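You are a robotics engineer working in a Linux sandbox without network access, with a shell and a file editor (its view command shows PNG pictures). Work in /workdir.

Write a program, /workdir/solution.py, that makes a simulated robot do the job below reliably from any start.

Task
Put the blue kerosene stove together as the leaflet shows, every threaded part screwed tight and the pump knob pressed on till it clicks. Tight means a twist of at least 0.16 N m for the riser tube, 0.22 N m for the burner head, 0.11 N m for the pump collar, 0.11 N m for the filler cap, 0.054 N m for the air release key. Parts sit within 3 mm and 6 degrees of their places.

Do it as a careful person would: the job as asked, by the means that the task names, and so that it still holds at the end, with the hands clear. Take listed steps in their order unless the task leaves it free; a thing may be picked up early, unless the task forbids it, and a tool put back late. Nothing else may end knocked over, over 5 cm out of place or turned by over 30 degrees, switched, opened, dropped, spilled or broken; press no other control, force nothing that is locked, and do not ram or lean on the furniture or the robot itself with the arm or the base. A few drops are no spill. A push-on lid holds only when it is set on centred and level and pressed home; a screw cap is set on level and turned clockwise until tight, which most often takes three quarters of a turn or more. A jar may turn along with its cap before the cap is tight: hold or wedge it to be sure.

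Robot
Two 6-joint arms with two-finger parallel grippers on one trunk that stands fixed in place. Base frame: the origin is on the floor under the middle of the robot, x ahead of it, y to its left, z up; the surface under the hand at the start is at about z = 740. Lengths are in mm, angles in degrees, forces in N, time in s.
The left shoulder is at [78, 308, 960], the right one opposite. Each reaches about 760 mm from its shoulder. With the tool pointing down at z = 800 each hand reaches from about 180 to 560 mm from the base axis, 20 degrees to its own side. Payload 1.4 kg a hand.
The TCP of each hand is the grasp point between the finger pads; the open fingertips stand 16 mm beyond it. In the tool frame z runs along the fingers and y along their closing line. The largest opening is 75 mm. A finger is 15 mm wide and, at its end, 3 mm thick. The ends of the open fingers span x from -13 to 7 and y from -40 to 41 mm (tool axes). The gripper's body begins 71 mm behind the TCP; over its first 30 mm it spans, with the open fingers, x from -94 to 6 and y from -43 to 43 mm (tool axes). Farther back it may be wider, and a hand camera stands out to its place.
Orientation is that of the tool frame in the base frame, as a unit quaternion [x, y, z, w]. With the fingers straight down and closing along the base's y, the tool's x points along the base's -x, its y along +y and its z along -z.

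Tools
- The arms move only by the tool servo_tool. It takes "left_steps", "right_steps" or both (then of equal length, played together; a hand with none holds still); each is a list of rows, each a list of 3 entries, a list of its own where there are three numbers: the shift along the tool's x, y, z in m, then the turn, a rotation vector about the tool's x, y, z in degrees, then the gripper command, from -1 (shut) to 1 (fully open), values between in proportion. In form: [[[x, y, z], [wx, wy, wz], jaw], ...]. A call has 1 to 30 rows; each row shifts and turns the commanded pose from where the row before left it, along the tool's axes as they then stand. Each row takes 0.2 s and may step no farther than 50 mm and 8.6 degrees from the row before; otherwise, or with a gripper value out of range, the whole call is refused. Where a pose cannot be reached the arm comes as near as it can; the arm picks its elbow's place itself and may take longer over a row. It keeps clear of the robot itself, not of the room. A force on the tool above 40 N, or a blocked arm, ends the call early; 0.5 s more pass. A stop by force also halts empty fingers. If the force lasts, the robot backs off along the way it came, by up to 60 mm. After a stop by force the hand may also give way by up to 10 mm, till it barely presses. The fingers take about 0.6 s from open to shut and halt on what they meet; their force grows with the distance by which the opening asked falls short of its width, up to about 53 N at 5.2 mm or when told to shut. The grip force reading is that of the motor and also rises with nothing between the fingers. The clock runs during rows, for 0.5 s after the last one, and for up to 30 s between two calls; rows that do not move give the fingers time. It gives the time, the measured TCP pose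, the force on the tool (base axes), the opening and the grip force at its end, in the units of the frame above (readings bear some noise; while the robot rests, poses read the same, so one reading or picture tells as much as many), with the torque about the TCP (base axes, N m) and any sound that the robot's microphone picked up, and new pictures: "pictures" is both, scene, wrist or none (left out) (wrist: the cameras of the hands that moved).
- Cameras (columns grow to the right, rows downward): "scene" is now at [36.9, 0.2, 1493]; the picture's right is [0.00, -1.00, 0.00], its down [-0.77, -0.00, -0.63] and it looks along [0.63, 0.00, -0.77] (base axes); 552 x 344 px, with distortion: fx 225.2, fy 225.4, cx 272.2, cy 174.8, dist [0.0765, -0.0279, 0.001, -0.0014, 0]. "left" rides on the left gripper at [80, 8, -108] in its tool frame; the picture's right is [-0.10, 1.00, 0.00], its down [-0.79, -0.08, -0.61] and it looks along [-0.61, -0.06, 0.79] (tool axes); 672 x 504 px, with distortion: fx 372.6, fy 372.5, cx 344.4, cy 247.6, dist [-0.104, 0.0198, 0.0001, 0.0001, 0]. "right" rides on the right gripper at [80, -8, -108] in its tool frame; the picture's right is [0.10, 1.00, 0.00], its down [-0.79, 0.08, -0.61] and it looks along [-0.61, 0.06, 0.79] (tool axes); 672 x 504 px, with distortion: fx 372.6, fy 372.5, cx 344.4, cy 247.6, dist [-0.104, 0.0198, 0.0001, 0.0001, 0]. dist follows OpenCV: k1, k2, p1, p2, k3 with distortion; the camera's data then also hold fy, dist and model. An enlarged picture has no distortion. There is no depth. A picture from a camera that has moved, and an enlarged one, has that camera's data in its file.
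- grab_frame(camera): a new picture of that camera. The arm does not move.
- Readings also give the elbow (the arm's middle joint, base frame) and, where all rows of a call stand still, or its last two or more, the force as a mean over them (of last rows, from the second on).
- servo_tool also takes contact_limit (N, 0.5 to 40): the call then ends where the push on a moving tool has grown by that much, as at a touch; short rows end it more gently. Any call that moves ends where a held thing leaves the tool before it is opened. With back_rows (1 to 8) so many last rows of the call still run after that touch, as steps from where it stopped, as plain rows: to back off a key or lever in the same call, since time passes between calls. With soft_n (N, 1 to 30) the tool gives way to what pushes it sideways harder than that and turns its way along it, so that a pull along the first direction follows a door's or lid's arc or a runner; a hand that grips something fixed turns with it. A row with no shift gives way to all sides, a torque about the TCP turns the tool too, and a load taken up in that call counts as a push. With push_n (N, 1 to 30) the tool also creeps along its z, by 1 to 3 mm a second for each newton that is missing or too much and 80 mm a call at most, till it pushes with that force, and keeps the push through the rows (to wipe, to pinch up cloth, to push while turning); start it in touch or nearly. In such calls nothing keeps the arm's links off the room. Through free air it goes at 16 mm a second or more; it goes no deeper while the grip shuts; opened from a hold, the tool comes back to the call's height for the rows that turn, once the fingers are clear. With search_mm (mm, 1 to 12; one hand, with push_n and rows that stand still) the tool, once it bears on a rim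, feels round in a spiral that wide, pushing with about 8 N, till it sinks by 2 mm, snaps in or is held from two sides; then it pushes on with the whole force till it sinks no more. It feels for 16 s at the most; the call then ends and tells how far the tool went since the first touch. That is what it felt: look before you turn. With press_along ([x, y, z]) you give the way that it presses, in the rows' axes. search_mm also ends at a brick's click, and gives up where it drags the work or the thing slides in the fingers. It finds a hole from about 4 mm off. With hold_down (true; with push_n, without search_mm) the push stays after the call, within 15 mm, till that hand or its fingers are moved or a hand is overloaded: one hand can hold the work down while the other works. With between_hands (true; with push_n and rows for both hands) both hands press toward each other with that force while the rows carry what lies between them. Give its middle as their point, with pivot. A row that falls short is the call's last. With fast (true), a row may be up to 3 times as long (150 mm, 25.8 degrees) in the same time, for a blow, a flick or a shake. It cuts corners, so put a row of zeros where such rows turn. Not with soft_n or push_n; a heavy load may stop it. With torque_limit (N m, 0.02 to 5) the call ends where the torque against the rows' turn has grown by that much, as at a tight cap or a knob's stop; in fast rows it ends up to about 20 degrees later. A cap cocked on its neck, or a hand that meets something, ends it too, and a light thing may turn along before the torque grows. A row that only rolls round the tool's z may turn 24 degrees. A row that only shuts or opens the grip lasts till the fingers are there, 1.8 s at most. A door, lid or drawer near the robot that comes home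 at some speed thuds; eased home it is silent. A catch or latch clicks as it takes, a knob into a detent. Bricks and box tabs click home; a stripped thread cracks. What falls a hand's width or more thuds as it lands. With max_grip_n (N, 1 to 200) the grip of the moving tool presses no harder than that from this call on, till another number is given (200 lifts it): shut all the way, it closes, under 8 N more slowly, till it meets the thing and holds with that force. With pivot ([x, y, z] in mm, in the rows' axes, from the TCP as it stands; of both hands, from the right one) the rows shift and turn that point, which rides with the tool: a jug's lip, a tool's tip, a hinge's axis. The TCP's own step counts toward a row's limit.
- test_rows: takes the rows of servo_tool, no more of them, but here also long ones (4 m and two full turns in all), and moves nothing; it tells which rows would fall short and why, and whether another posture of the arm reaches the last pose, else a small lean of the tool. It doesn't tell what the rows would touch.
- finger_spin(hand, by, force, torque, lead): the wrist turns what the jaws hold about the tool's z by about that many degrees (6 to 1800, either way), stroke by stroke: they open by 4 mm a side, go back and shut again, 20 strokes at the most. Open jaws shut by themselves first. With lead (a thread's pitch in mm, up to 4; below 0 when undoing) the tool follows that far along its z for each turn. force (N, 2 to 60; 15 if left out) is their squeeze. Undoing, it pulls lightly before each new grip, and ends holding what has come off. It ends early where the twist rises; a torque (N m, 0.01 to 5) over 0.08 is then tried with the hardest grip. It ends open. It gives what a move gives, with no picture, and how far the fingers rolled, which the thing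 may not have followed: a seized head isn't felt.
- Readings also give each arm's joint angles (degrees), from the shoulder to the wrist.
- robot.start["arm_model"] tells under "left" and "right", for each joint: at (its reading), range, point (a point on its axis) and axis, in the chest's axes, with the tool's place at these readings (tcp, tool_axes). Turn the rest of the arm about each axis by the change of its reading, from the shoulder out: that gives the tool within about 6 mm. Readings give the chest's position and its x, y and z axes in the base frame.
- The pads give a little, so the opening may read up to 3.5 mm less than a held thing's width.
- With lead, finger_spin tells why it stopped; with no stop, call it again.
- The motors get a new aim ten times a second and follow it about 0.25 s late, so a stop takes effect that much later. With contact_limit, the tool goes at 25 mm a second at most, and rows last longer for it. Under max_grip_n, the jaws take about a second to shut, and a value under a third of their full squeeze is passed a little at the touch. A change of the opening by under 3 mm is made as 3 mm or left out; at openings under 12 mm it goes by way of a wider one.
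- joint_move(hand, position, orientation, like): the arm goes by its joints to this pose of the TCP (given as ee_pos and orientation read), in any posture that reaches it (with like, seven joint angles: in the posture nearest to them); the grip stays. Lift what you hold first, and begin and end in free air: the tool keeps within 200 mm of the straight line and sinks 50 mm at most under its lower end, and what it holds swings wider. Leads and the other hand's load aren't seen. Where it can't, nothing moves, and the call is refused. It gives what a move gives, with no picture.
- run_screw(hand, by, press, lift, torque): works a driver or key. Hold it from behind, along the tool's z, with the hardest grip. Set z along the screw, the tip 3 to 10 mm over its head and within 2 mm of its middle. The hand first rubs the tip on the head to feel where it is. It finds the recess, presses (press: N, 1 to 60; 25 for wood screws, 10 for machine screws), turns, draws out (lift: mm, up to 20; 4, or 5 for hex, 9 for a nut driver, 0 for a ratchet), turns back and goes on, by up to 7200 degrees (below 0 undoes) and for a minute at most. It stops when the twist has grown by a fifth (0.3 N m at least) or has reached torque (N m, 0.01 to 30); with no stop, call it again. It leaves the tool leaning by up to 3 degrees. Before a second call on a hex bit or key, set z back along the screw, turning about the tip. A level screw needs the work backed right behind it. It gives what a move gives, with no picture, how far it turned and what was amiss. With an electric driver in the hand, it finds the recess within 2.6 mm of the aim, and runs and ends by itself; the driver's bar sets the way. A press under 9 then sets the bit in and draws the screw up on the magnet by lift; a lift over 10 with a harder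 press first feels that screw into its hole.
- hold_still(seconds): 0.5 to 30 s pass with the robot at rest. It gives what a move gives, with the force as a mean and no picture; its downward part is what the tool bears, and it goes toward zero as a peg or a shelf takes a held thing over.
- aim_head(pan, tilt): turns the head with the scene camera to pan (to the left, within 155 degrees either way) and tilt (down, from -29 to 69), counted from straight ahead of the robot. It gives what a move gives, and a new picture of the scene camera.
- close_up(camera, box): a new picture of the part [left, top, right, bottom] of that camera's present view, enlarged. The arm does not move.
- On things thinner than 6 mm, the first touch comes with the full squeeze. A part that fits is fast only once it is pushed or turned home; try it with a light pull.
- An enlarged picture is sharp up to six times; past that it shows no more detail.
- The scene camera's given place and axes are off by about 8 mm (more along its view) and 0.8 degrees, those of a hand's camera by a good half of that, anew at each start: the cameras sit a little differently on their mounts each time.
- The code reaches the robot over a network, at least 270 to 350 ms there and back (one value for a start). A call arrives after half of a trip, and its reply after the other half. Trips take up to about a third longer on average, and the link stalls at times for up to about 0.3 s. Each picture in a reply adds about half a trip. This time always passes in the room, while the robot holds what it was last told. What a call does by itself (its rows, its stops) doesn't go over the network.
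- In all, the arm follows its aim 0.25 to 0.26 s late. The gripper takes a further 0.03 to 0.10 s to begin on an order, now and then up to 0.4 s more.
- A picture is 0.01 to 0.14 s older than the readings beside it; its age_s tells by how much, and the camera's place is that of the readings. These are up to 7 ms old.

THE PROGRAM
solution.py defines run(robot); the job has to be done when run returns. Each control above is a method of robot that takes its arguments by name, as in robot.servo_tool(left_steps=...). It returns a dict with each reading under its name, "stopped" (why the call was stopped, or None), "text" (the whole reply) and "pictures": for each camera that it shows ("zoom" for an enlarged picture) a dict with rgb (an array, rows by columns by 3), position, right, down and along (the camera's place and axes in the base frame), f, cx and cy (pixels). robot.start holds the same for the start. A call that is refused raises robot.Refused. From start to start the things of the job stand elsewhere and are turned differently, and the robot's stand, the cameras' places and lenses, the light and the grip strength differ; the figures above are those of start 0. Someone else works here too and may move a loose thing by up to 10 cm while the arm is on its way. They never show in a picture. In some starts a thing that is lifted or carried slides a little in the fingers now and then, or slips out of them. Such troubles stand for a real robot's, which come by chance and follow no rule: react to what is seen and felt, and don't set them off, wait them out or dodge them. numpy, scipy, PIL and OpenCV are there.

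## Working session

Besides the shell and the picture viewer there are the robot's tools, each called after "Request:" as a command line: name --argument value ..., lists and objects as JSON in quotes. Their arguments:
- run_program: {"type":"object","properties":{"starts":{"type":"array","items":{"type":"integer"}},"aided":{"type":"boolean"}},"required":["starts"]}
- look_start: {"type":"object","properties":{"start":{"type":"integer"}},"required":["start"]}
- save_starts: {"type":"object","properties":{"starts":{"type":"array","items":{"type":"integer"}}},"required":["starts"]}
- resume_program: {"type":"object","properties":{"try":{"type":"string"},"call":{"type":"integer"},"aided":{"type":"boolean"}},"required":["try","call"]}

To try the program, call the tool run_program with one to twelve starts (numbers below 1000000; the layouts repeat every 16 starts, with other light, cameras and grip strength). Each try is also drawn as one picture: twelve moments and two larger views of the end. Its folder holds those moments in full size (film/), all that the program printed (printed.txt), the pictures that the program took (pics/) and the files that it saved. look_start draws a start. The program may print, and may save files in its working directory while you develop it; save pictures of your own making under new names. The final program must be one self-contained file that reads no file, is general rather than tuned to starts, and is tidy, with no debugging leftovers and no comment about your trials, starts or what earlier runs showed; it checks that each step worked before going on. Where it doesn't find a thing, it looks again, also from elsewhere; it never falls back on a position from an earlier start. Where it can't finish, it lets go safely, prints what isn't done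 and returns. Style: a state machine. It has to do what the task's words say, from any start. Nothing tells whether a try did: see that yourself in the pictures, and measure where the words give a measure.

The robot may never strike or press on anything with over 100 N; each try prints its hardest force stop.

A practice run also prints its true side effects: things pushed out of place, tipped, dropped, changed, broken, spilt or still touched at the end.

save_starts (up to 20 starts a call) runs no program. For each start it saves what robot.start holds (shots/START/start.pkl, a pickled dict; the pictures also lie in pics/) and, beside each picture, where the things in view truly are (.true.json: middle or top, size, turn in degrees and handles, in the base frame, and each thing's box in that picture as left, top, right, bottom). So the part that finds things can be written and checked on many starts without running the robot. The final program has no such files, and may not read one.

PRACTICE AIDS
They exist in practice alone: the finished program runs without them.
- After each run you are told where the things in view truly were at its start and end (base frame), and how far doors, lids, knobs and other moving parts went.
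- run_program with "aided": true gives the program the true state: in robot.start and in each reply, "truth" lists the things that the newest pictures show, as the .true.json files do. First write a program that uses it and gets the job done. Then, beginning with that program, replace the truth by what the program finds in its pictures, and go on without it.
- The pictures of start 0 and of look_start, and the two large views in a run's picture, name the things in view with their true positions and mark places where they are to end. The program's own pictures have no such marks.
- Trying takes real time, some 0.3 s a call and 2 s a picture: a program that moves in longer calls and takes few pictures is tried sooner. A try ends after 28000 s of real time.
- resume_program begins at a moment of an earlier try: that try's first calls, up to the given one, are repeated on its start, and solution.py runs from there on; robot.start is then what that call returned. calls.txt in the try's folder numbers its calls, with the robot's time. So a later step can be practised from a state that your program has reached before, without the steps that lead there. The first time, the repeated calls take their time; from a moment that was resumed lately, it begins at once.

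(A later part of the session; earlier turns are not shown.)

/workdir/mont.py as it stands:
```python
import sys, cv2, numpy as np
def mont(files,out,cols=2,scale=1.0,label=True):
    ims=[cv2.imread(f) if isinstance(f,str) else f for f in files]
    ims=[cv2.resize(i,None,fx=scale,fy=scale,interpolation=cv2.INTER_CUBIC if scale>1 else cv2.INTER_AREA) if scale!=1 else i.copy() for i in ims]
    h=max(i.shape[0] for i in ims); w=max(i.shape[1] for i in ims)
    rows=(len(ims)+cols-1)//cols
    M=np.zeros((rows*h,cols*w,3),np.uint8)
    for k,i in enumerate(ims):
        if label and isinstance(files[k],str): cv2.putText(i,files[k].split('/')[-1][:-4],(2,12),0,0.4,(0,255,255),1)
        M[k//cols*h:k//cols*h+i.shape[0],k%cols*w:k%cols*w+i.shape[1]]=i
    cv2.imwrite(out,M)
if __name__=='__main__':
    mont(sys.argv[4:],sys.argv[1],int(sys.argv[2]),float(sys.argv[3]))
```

```bash
cd /workdir
cat > lib0.py <<'EOF'
import numpy as np, pickle
from scipy.spatial.transform import Rotation as Rot
np.set_printoptions(precision=2,suppress=True,linewidth=170)
J=[0,1,3,4,5,6]
def rotv(v): return Rot.from_rotvec(v).as_matrix()
def logr(R): return Rot.from_matrix(R).as_rotvec()
def pose(R,p):
    T=np.eye(4);T[:3,:3]=R;T[:3,3]=p;return T
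def inv(T): return pose(T[:3,:3].T,-T[:3,:3].T@T[:3,3])
DOWN=np.diag([-1.,1,-1])
def ori(yaw,tilt=0,roll=0): return rotv([0,0,np.radians(yaw)])@rotv([0,-np.radians(tilt),0])@DOWN@rotv([0,0,np.radians(roll)])
class Kin:
    def __init__(s,start,h):
        m=start['arm_model'][h]; c=np.array(start['chest position'])
        s.at=np.array(m['at'])[J]; s.rng=np.array(m['range'])[J]
        s.p=np.array(m['point'])[J]+c; a=np.array(m['axis'])[J]; s.a=a/np.linalg.norm(a,axis=1)[:,None]
        s.E=pose(Rot.from_matrix(np.array(m['tool_axes']).T).as_matrix(),np.array(m['tcp'])+c)
    def fk(s,q,jac=False):
        R=np.eye(3);t=np.zeros(3);P=[];A=[]
        Rs=rotv(s.a*np.radians(q-s.at)[:,None])
        for i in range(6):
            P.append(R@s.p[i]+t);A.append(R@s.a[i])
            t=t+R@(s.p[i]-Rs[i]@s.p[i]);R=R@Rs[i]
        T=pose(R,t)@s.E
        if not jac: return T
        P=np.array(P);A=np.array(A)
        return T,np.r_[np.cross(A,T[:3,3]-P).T,A.T]
    def ik(s,T,q):
        q=np.array(q,float)
        for _ in range(60):
            F,Jm=s.fk(q,True)
            e=np.r_[T[:3,3]-F[:3,3],logr(T[:3,:3]@F[:3,:3].T)*200]
            if np.abs(e).max()<1e-3: return q
            Jm=Jm.copy();Jm[3:]*=200
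            d=np.degrees(np.linalg.solve(Jm.T@Jm+4*np.eye(6),Jm.T@e))
            q=np.clip(q+d*min(1,20/np.abs(d).max()),s.rng[:,0],s.rng[:,1]); q[2]=max(q[2],16)
        return None
def tcp(r,h): return pose(Rot.from_quat(r[h+'_orientation']).as_matrix(),r[h+'_ee_pos'])
class Hand:
    def __init__(s,robot,h,start=None):
        s.r=robot;s.h=h;s.k=Kin(start or robot.start,h);s.last=robot.start
        s.qc=s.q() if start else s.k.at.copy(); s.cmd=s.k.fk(s.qc); s.jaw=1
    def q(s,r=None):
        r=r or s.last
        q0=np.array(r[s.h+'_joint angles'])[J]
        q=s.k.ik(tcp(r,s.h),q0)
        return q0 if q is None else q
    def rows(s,Ts,jaw=None):
        rows=[]
        if jaw is not None: s.jaw=jaw
        for T in Ts:
            D=inv(s.cmd)@T; rows.append([list(D[:3,3]/1000),list(np.degrees(logr(D[:3,:3]))),s.jaw]); s.cmd=T
        return rows
    def send(s,rows,**k):
        for i in range(0,len(rows),30):
            s.last=s.r.servo_tool(**{s.h+'_steps':rows[i:i+30]},**k)
            if s.last['stopped']: print('STOP',s.last['stopped'])
        q=s.k.ik(s.cmd,s.qc)
        if q is not None: s.qc=q
        return s.last
    def line(s,T,mm=30,deg=6):
        w=logr(s.cmd[:3,:3].T@T[:3,:3]);d=T[:3,3]-s.cmd[:3,3]
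        n=int(max(np.linalg.norm(d)/mm,np.degrees(np.linalg.norm(w))/deg))+1
        return [pose(s.cmd[:3,:3]@rotv(w*f),s.cmd[:3,3]+d*f) for f in np.arange(1,n+1)/n]
    def go(s,T,jaw=None,mm=30,deg=6,hold=1,**k):
        return s.send(s.rows(s.line(T,mm,deg)+[T]*hold,jaw),**k)
    def goq(s,qs,jaw=None,**k):
        return s.send(s.rows([s.k.fk(q) for q in qs],jaw),**k)
def zoomat(robot,cam,pic,P,mag):
    d=np.array(P)-pic['position'];x=d@pic['right']/(d@pic['along']);y=d@pic['down']/(d@pic['along'])
    k=pic['dist'];r2=x*x+y*y;g=1+k[0]*r2+k[1]*r2*r2
    u=pic['cx']+pic['f']*x*g;v=pic['cy']+pic['f']*y*g
    H,W=pic['rgb'].shape[:2];w=W/mag/2;h=H/mag/2
    u=np.clip(u,w,W-w);v=np.clip(v,h,H-h)
    return robot.close_up(camera=cam,box=[int(u-w),int(v-h),int(u+w),int(v+h)])['pictures']['zoom']
EOF
cat > solution.py <<'EOF'
import sys; sys.path.insert(0,'/workdir')
from lib0 import *
def run(robot):
    L=Hand(robot,'left');R=Hand(robot,'right')
    tr={t['name']:np.array(t['centre']) for t in robot.start['truth']}
    # look at the right hand from the head
    for yaw,tilt,roll,jaw in[(30,0,0,1),(30,0,100,1),(30,0,-60,-0.3),(60,70,0,1),(60,70,90,-1)]:
        p=[340,-130,930] if tilt==0 else [420,60,1030]
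        R.go(pose(ori(yaw,tilt,roll),p),jaw,hold=3)
        T=tcp(R.last,'right');print(T[:3,3],R.q())
        pic=robot.grab_frame(camera='scene')['pictures']['scene']
        zoomat(robot,'scene',pic,(T@[0,0,-50,1])[:3],3)
        zoomat(robot,'scene',pic,(T@[0,0,-10,1])[:3],6)
EOF
```

```text
(no output)
```

Request:
run_program --starts '[0]' --aided true

```text
start 0: the program ran to its end; ended at 32 s after 20 calls; force stops 0; side effects: none; picture: runs/004_start0/film.png
truly, at the start (base frame, mm): stove tank middle [518.0, 37.0, 801.0], turned -97.0 degrees; priming cup middle [452.0, -246.0, 746.0], turned -87.0 degrees; inner burner cap middle [618.0, -169.0, 749.0], turned -102.0 degrees; outer burner cap middle [583.0, -254.0, 754.0], turned -79.0 degrees; stove leg middle [402.0, 407.0, 827.0], turned -170.0 degrees; stove leg middle [411.0, 358.0, 827.0], turned -170.0 degrees; stove leg middle [419.0, 309.0, 827.0], turned -170.0 degrees; pot ring middle [617.0, 382.0, 750.0], turned -77.0 degrees; pump plunger middle [413.0, 257.0, 800.0], turned -80.0 degrees; riser tube middle [443.0, -183.0, 769.0], turned -75.0 degrees; burner head middle [435.0, -328.0, 763.0], turned -77.0 degrees; pump collar middle [522.0, -309.0, 747.0], turned -69.0 degrees; pump knob middle [679.0, -345.0, 751.0], turned -121.0 degrees; filler cap middle [401.0, 504.0, 752.0], turned -72.0 degrees; air release key middle [548.0, -362.0, 751.0], turned -83.0 degrees; stove leg rack middle [412.0, 333.0, 759.0], turned -80.0 degrees
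truly, at the end (base frame, mm): stove tank middle [518.0, 37.0, 801.0], turned -97.0 degrees; priming cup middle [452.0, -246.0, 746.0], turned -87.0 degrees; stove leg middle [402.0, 407.0, 827.0], turned -170.0 degrees; stove leg middle [411.0, 358.0, 827.0], turned -170.0 degrees; stove leg middle [419.0, 309.0, 827.0], turned -170.0 degrees; pot ring middle [617.0, 382.0, 750.0], turned -77.0 degrees; pump plunger middle [413.0, 257.0, 800.0], turned -80.0 degrees; riser tube middle [443.0, -183.0, 769.0], turned -75.0 degrees; burner head middle [435.0, -328.0, 763.0], turned -77.0 degrees; pump knob middle [679.0, -345.0, 751.0], turned -121.0 degrees; filler cap middle [401.0, 504.0, 752.0], turned -72.0 degrees; stove leg rack middle [412.0, 333.0, 759.0], turned -80.0 degrees; leaflet middle [781.0, 63.0, 873.0], turned -96.0 degrees
[ 333.7 -134.9  930.9] [31.11 21.69 90.02 69.15 90.11  0.37]
[ 338.5 -128.8  926.4] [ 23.87  13.62 101.57  66.55  90.    92.58]
[ 344.  -130.1  925.1] [ 36.95  20.19  93.37  67.23  90.1  -51.91]
[ 421.8   59.9 1030.5] [ 39.13   9.68 108.34  -5.94  70.03  -8.27]
[ 420.1   61.3 1040.1] [ 32.78  12.06 113.67 -14.2   65.23  78.87]
```

```bash
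cd /workdir; python3 mont.py v/a.png 4 0.9 runs/004*/pics/*zoom.png
```

```text
(no output)
```

View /workdir/v/a.png

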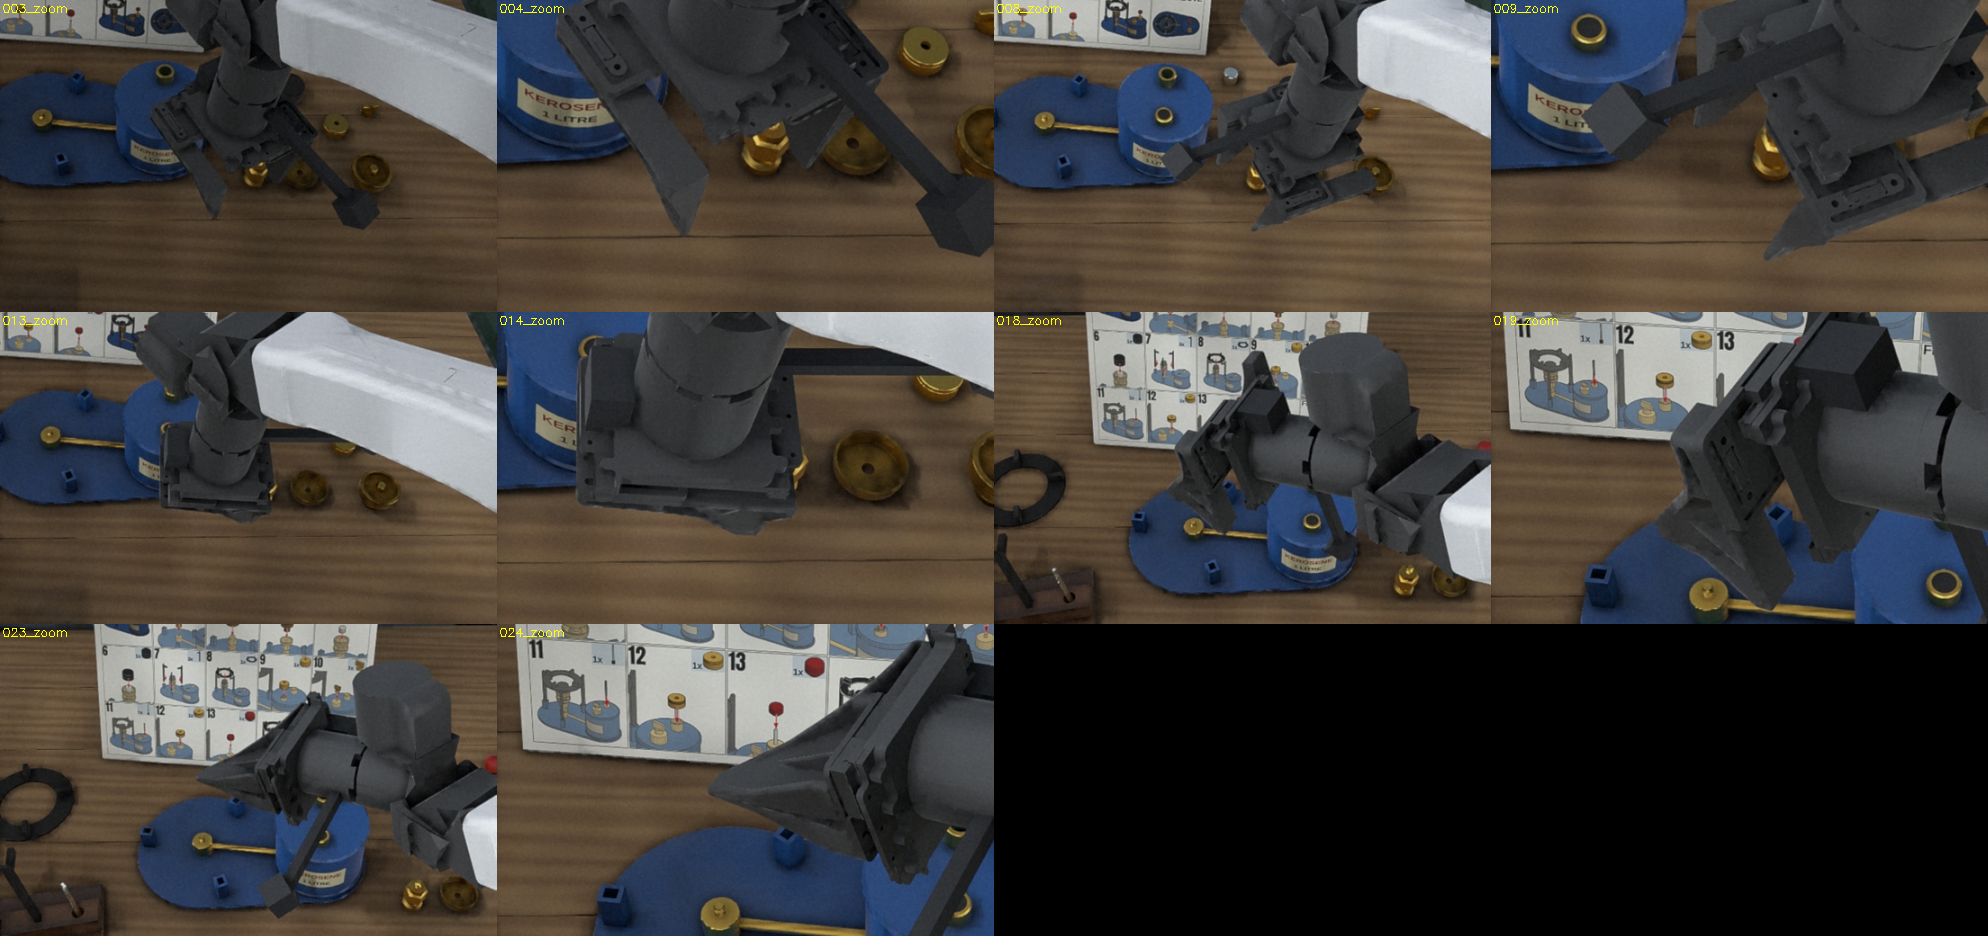

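```bash
cd /workdir; cat > devlog.py <<'EOF'
import pickle, time
class Log:
    """wraps robot; appends (name,args,reply without rgb) to log.pkl; pics carry 'n' = file number"""
    def __init__(s,robot):
        s._r=robot; s.start=robot.start; s.Refused=robot.Refused; s._f=open('log.pkl','ab'); s._n=0; s.calls=0
        s._rec('start',{},robot.start,True)
    def _rec(s,name,k,r,first=False):
        d={a:b for a,b in r.items() if a!='pictures'}; d['pictures']={}
        for c,p in (r.get('pictures') or {}).items():
            if not first: s._n+=1
            p['n']=s._n
            d['pictures'][c]={a:b for a,b in p.items() if a!='rgb'}
        pickle.dump((name,k,d),s._f); s._f.flush()
    def note(s,tag,**k):
        pickle.dump(('note:'+tag,k,{}),s._f); s._f.flush()
    def __getattr__(s,name):
        f=getattr(s._r,name)
        def g(**k):
            s.calls+=1
            r=f(**k); s._rec(name,k,r); return r
        return g
def load(run):
    import glob
    d=glob.glob(f'/workdir/runs/{int(run):03d}_*')[0]; out=[]
    with open(d+'/log.pkl','rb') as f:
        while True:
            try: e=pickle.load(f)
            except EOFError: break
            for c,p in e[2].get('pictures',{}).items(): p['file']=f"{d}/pics/{p['n']:03d}_{c}.png"
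            out.append(e)
    return out
def rgb(p):
    import cv2
    if 'rgb' not in p: p['rgb']=cv2.imread(p['file'])[:,:,::-1].copy()
    return p
EOF
cat > solution.py <<'EOF'
import sys; sys.path.insert(0,'/workdir')
from lib0 import *
from devlog import Log
def look(P,az,dist,el,roll=0):
    # tool pose whose camera looks at P from azimuth az (direction of view), elevation el; P in the upper part of the picture
    R=ori(az,90-el-22)
    v=np.array([np.cos(np.radians(el))*np.cos(np.radians(az)),np.cos(np.radians(el))*np.sin(np.radians(az)),-np.sin(np.radians(el))])
    c=np.array(P)-v*dist
    return pose(R,c-R@[80,0,-108])
def run(robot):
    robot=Log(robot)
    L=Hand(robot,'left');R=Hand(robot,'right')
    tr={t['name']:np.array(t['centre']) for t in robot.start['truth']}
    C=np.array([518,37,780.]); u=np.array([np.cos(np.radians(-97)),np.sin(np.radians(-97)),0])
    stud=C-68*u; top=C+90*u+[0,0,75]
    for H,views in((L,[(-30,330,62),(0,330,55),(-70,300,55),(-35,330,35),(-90,330,50)]),(R,[(35,360,60),(0,330,55),(80,330,55),(40,330,35),(10,330,30)])):
        home=H.cmd.copy()
        for az,d,el in views:
            T=look(C,az,d,el)
            q=H.k.ik(T,H.qc); print(H.h,az,T[:3,3],q)
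            if q is None: continue
            H.go(T,-1,hold=3)
            pic=robot.grab_frame(camera=H.h)['pictures'][H.h]
            robot.note('view',h=H.h,qc=H.qc,q=H.q())
            zoomat(robot,H.h,pic,stud,2)
            zoomat(robot,H.h,pic,top,2)
        H.go(home,1)
    pic=robot.grab_frame(camera='scene')['pictures']['scene']
    for P in(stud,top,C): zoomat(robot,'scene',pic,P,6)
EOF
```

```text
(no output)
```

Request:
run_program --starts '[0]' --aided true

```text
start 0: the program ran to its end; ended at 37 s after 26 calls; force stops 0; side effects: none; picture: runs/005_start0/film.png
truly, at the start (base frame, mm): stove tank middle [518.0, 37.0, 801.0], turned -97.0 degrees; priming cup middle [452.0, -246.0, 746.0], turned -87.0 degrees; inner burner cap middle [618.0, -169.0, 749.0], turned -102.0 degrees; outer burner cap middle [583.0, -254.0, 754.0], turned -79.0 degrees; stove leg middle [402.0, 407.0, 827.0], turned -170.0 degrees; stove leg middle [411.0, 358.0, 827.0], turned -170.0 degrees; stove leg middle [419.0, 309.0, 827.0], turned -170.0 degrees; pot ring middle [617.0, 382.0, 750.0], turned -77.0 degrees; pump plunger middle [413.0, 257.0, 800.0], turned -80.0 degrees; riser tube middle [443.0, -183.0, 769.0], turned -75.0 degrees; burner head middle [435.0, -328.0, 763.0], turned -77.0 degrees; pump collar middle [522.0, -309.0, 747.0], turned -69.0 degrees; pump knob middle [679.0, -345.0, 751.0], turned -121.0 degrees; filler cap middle [401.0, 504.0, 752.0], turned -72.0 degrees; air release key middle [548.0, -362.0, 751.0], turned -83.0 degrees; stove leg rack middle [412.0, 333.0, 759.0], turned -80.0 degrees
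truly, at the end (base frame, mm): stove tank middle [518.0, 37.0, 801.0], turned -97.0 degrees; priming cup middle [452.0, -246.0, 746.0], turned -87.0 degrees; inner burner cap middle [618.0, -169.0, 749.0], turned -102.0 degrees; outer burner cap middle [583.0, -254.0, 754.0], turned -79.0 degrees; stove leg middle [402.0, 407.0, 827.0], turned -170.0 degrees; stove leg middle [411.0, 358.0, 827.0], turned -170.0 degrees; stove leg middle [419.0, 309.0, 827.0], turned -170.0 degrees; pot ring middle [617.0, 382.0, 750.0], turned -77.0 degrees; pump plunger middle [413.0, 257.0, 800.0], turned -80.0 degrees; riser tube middle [443.0, -183.0, 769.0], turned -75.0 degrees; burner head middle [435.0, -328.0, 763.0], turned -77.0 degrees; pump collar middle [522.0, -309.0, 747.0], turned -69.0 degrees; pump knob middle [679.0, -345.0, 751.0], turned -121.0 degrees; filler cap middle [401.0, 504.0, 752.0], turned -72.0 degrees; air release key middle [548.0, -362.0, 751.0], turned -83.0 degrees; stove leg rack middle [412.0, 333.0, 759.0], turned -80.0 degrees
left -30 [462.51  69.04 972.33] None
left 0 [430.96  37.   963.08] [34.93 42.69 48.82 77.78 97.4  34.24]
left -70 [494.12 102.62 938.51] [ 24.9   50.06  41.37  79.32  80.83 -44.35]
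left -35 [399.71 119.83 922.27] [ 26.78   6.59 114.33  26.35  85.53  -6.9 ]
left -90 [518.   139.66 954.8 ] None
right 35 [447.76 -12.18 995.95] None
right 0 [430.96  37.   963.08] None
right 80 [502.89 -48.71 963.08] None
right 40 [407.38 -55.82 922.27] [ 34.4   14.93 104.31  27.88  86.95  -4.7 ]
right 10 [364.12   9.87 909.15] [ 51.46  18.63 103.42  27.61 114.05  34.85]
```

```bash
cd /workdir; ls runs/005*/pics/*.png | xargs -n1 basename | tr '\n' ' '; python3 mont.py v/a.png 4 0.7 runs/005*/pics/*zoom.png
```

```text
000_left.png 000_right.png 000_scene.png 002_left.png 003_zoom.png 005_zoom.png 007_left.png 008_zoom.png 010_zoom.png 012_left.png 013_zoom.png 014_zoom.png 018_right.png 020_zoom.png 021_zoom.png 023_right.png 024_zoom.png 025_zoom.png 028_scene.png 029_zoom.png 030_zoom.png 031_zoom.png 
```

View /workdir/v/a.png

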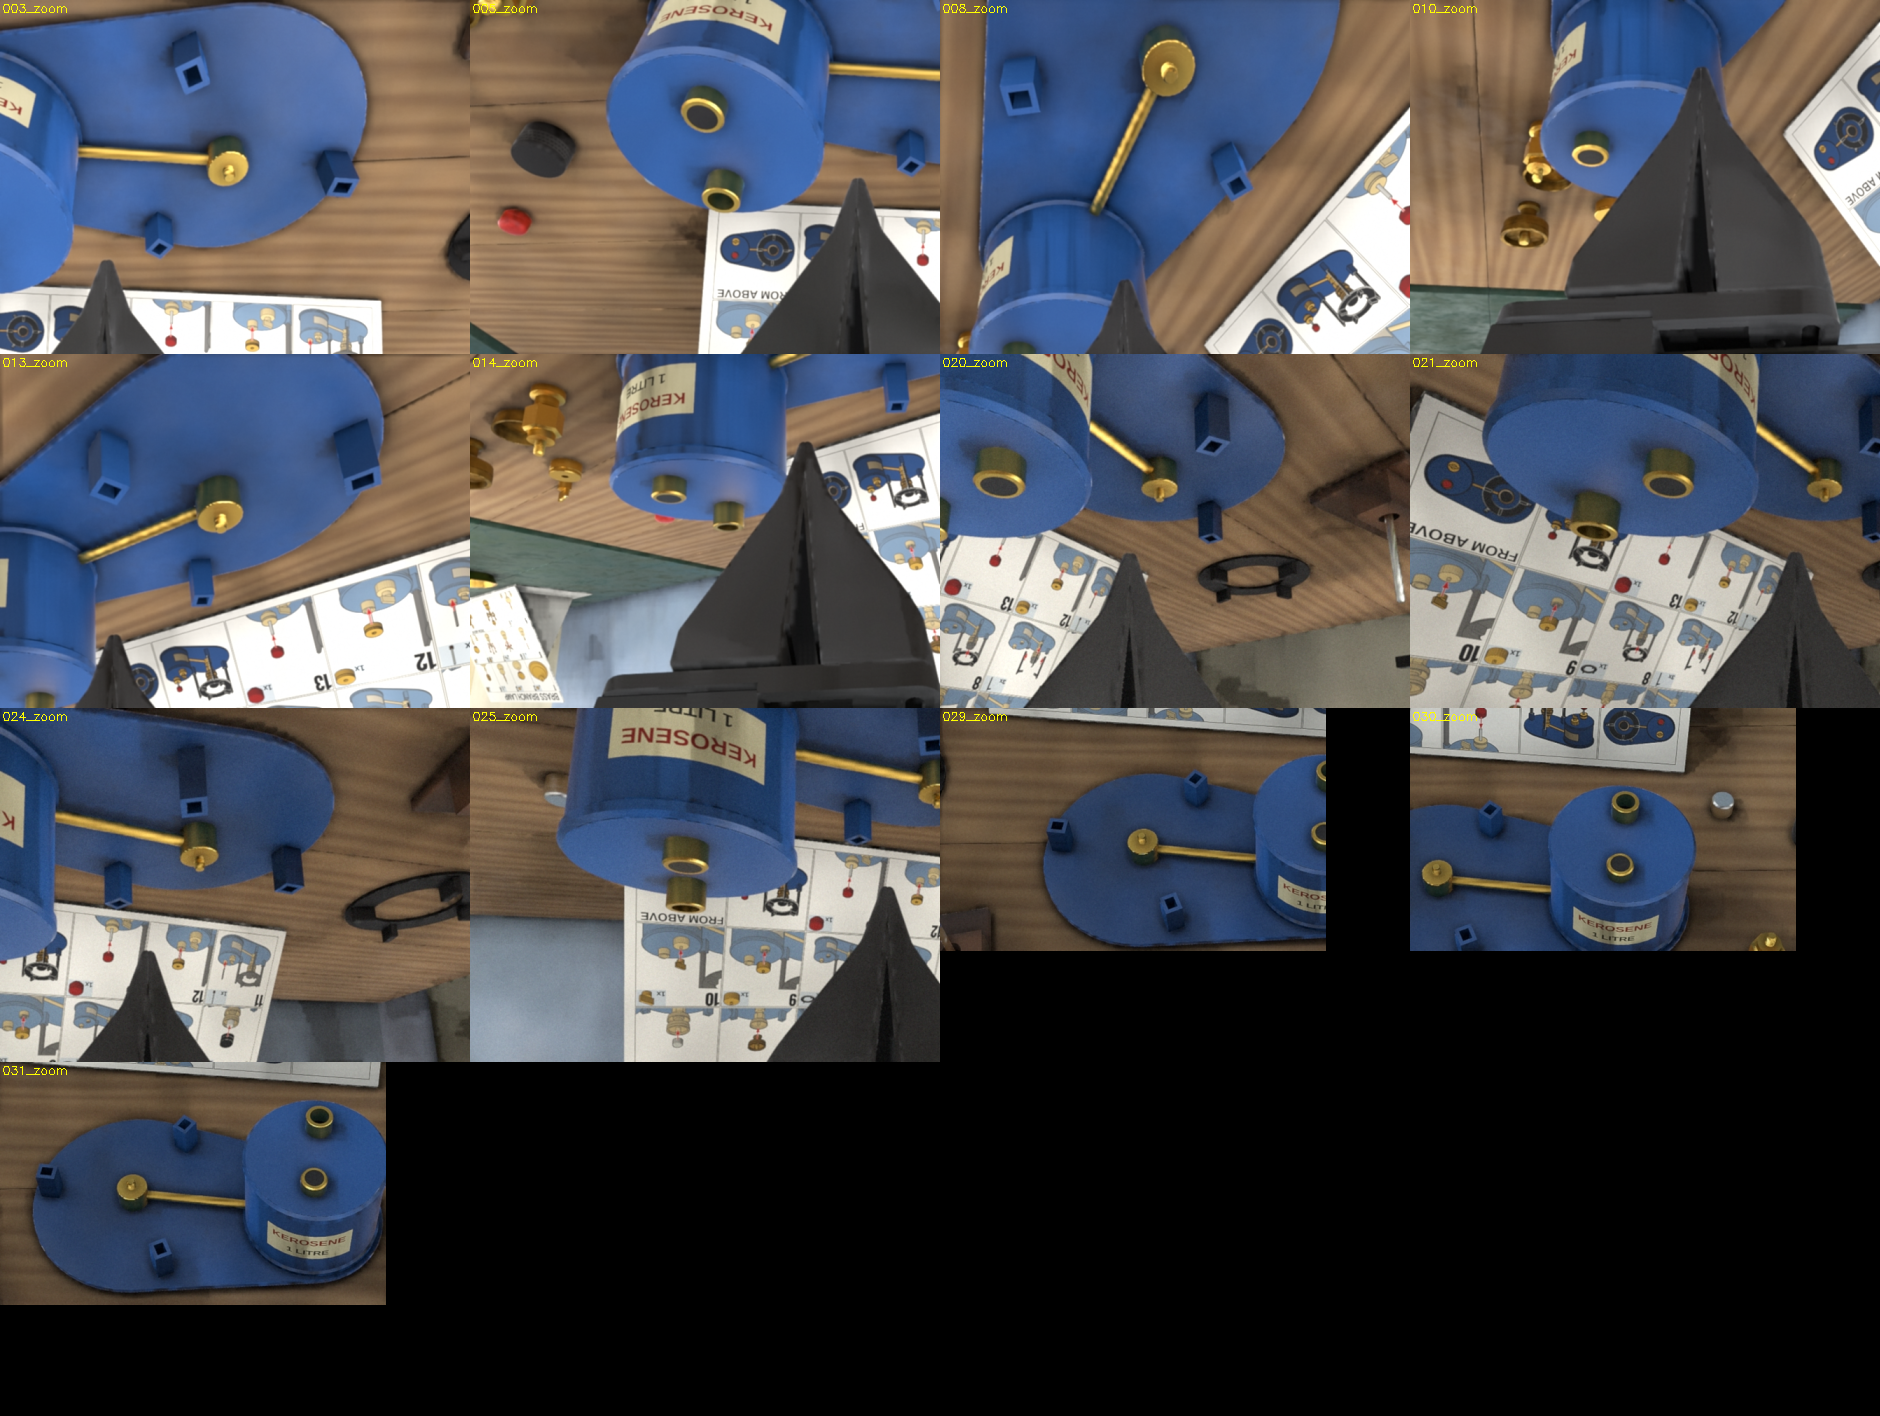

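```bash
cd /workdir; cat > devlog.py <<'EOF'
import pickle, os, cv2
class Log:
    """wraps robot; appends (name,args,reply without rgb) to log.pkl; own copies of the pictures in p/"""
    def __init__(s,robot):
        s._r=robot; s.start=robot.start; s.Refused=robot.Refused; s._f=open('log.pkl','ab'); s._n=0; s.calls=0
        os.makedirs('p',exist_ok=True); s._rec('start',{},robot.start)
    def _rec(s,name,k,r):
        d={a:b for a,b in r.items() if a!='pictures'}; d['pictures']={}
        for c,p in (r.get('pictures') or {}).items():
            s._n+=1; p['n']=s._n
            p['file']=os.path.abspath(f'p/{s._n:03d}_{k.get("camera",c)[0]}{"z" if c=="zoom" else ""}.png')
            cv2.imwrite(p['file'],p['rgb'][:,:,::-1],[cv2.IMWRITE_PNG_COMPRESSION,1])
            d['pictures'][c]={a:b for a,b in p.items() if a!='rgb'}
        d['call']=s.calls
        pickle.dump((name,k,d),s._f); s._f.flush()
    def note(s,tag,**k):
        pickle.dump(('note:'+tag,k,{'call':s.calls}),s._f); s._f.flush()
    def __getattr__(s,name):
        f=getattr(s._r,name)
        def g(**k):
            s.calls+=1
            r=f(**k); s._rec(name,k,r); return r
        return g
def rundir(run):
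    import glob
    return glob.glob(f'/workdir/runs/{int(run):03d}_*')[0]
def load(run):
    import glob, json
    d=rundir(run); out=[]
    with open(d+'/log.pkl','rb') as f:
        while True:
            try: e=pickle.load(f)
            except EOFError: break
            for c,p in e[2].get('pictures',{}).items():
                if 'file' not in p:
                    for j in glob.glob(f'{d}/pics/*_{c}.json'):
                        m=json.load(open(j))
                        if m['position']==list(p['position']) and m['cx']==p['cx'] and m['cy']==p['cy']: p['file']=j[:-4]+'png'
            out.append(e)
    return out
def rgb(p):
    if 'rgb' not in p: p['rgb']=cv2.imread(p['file'])[:,:,::-1].copy()
    return p
EOF
python3 - <<'EOF'
import cv2,numpy as np
from mont import mont
a=cv2.imread('runs/005_start0/pics/003_zoom.png');b=cv2.imread('runs/005_start0/pics/005_zoom.png');c=cv2.imread('runs/005_start0/pics/002_left.png');d=cv2.imread('runs/005_start0/pics/031_zoom.png')
def grid(im,s):
    im=cv2.resize(im,None,fx=s,fy=s,interpolation=cv2.INTER_CUBIC)
    for x in range(0,700,50):
        cv2.line(im,(int(x*s),0),(int(x*s),8),(0,255,255));cv2.putText(im,str(x),(int(x*s)+2,18),0,.4,(0,255,255))
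        cv2.line(im,(0,int(x*s)),(8,int(x*s)),(0,255,255));cv2.putText(im,str(x),(10,int(x*s)+4),0,.4,(0,255,255))
    return im
mont([grid(x,1.4) for x in (a,b,c,d)],'v/a.png',2,1)
EOF
cat runs/005_start0/pics/00[235]*.json; df -h . | tail -1
```

```text
{"position": [325.6, 47.6, 1054.8], "right": [0.1094, 0.994, 0.0026], "down": [0.6216, -0.0705, 0.7802], "along": [0.7757, -0.0837, -0.6255], "f": 372.6, "cx": 344.4, "cy": 247.6, "fy": 372.5, "dist": [-0.104, 0.0198, 0.0001, 0.0001, 0], "model": "radial", "age_s": 0.026}{"position": [325.7, 47.6, 1054.8], "right": [0.1094, 0.994, 0.0026], "down": [0.6215, -0.0704, 0.7803], "along": [0.7758, -0.0837, -0.6254], "f": 685.0, "cx": 156.2, "cy": 468.0, "age_s": 0.037}{"position": [325.7, 47.5, 1054.9], "right": [0.1094, 0.994, 0.0026], "down": [0.6214, -0.0704, 0.7804], "along": [0.7758, -0.0837, -0.6253], "f": 692.9, "cx": 557.9, "cy": 352.3, "age_s": 0.032}/dev/vda        252G  1.5G   80G   2% /
```

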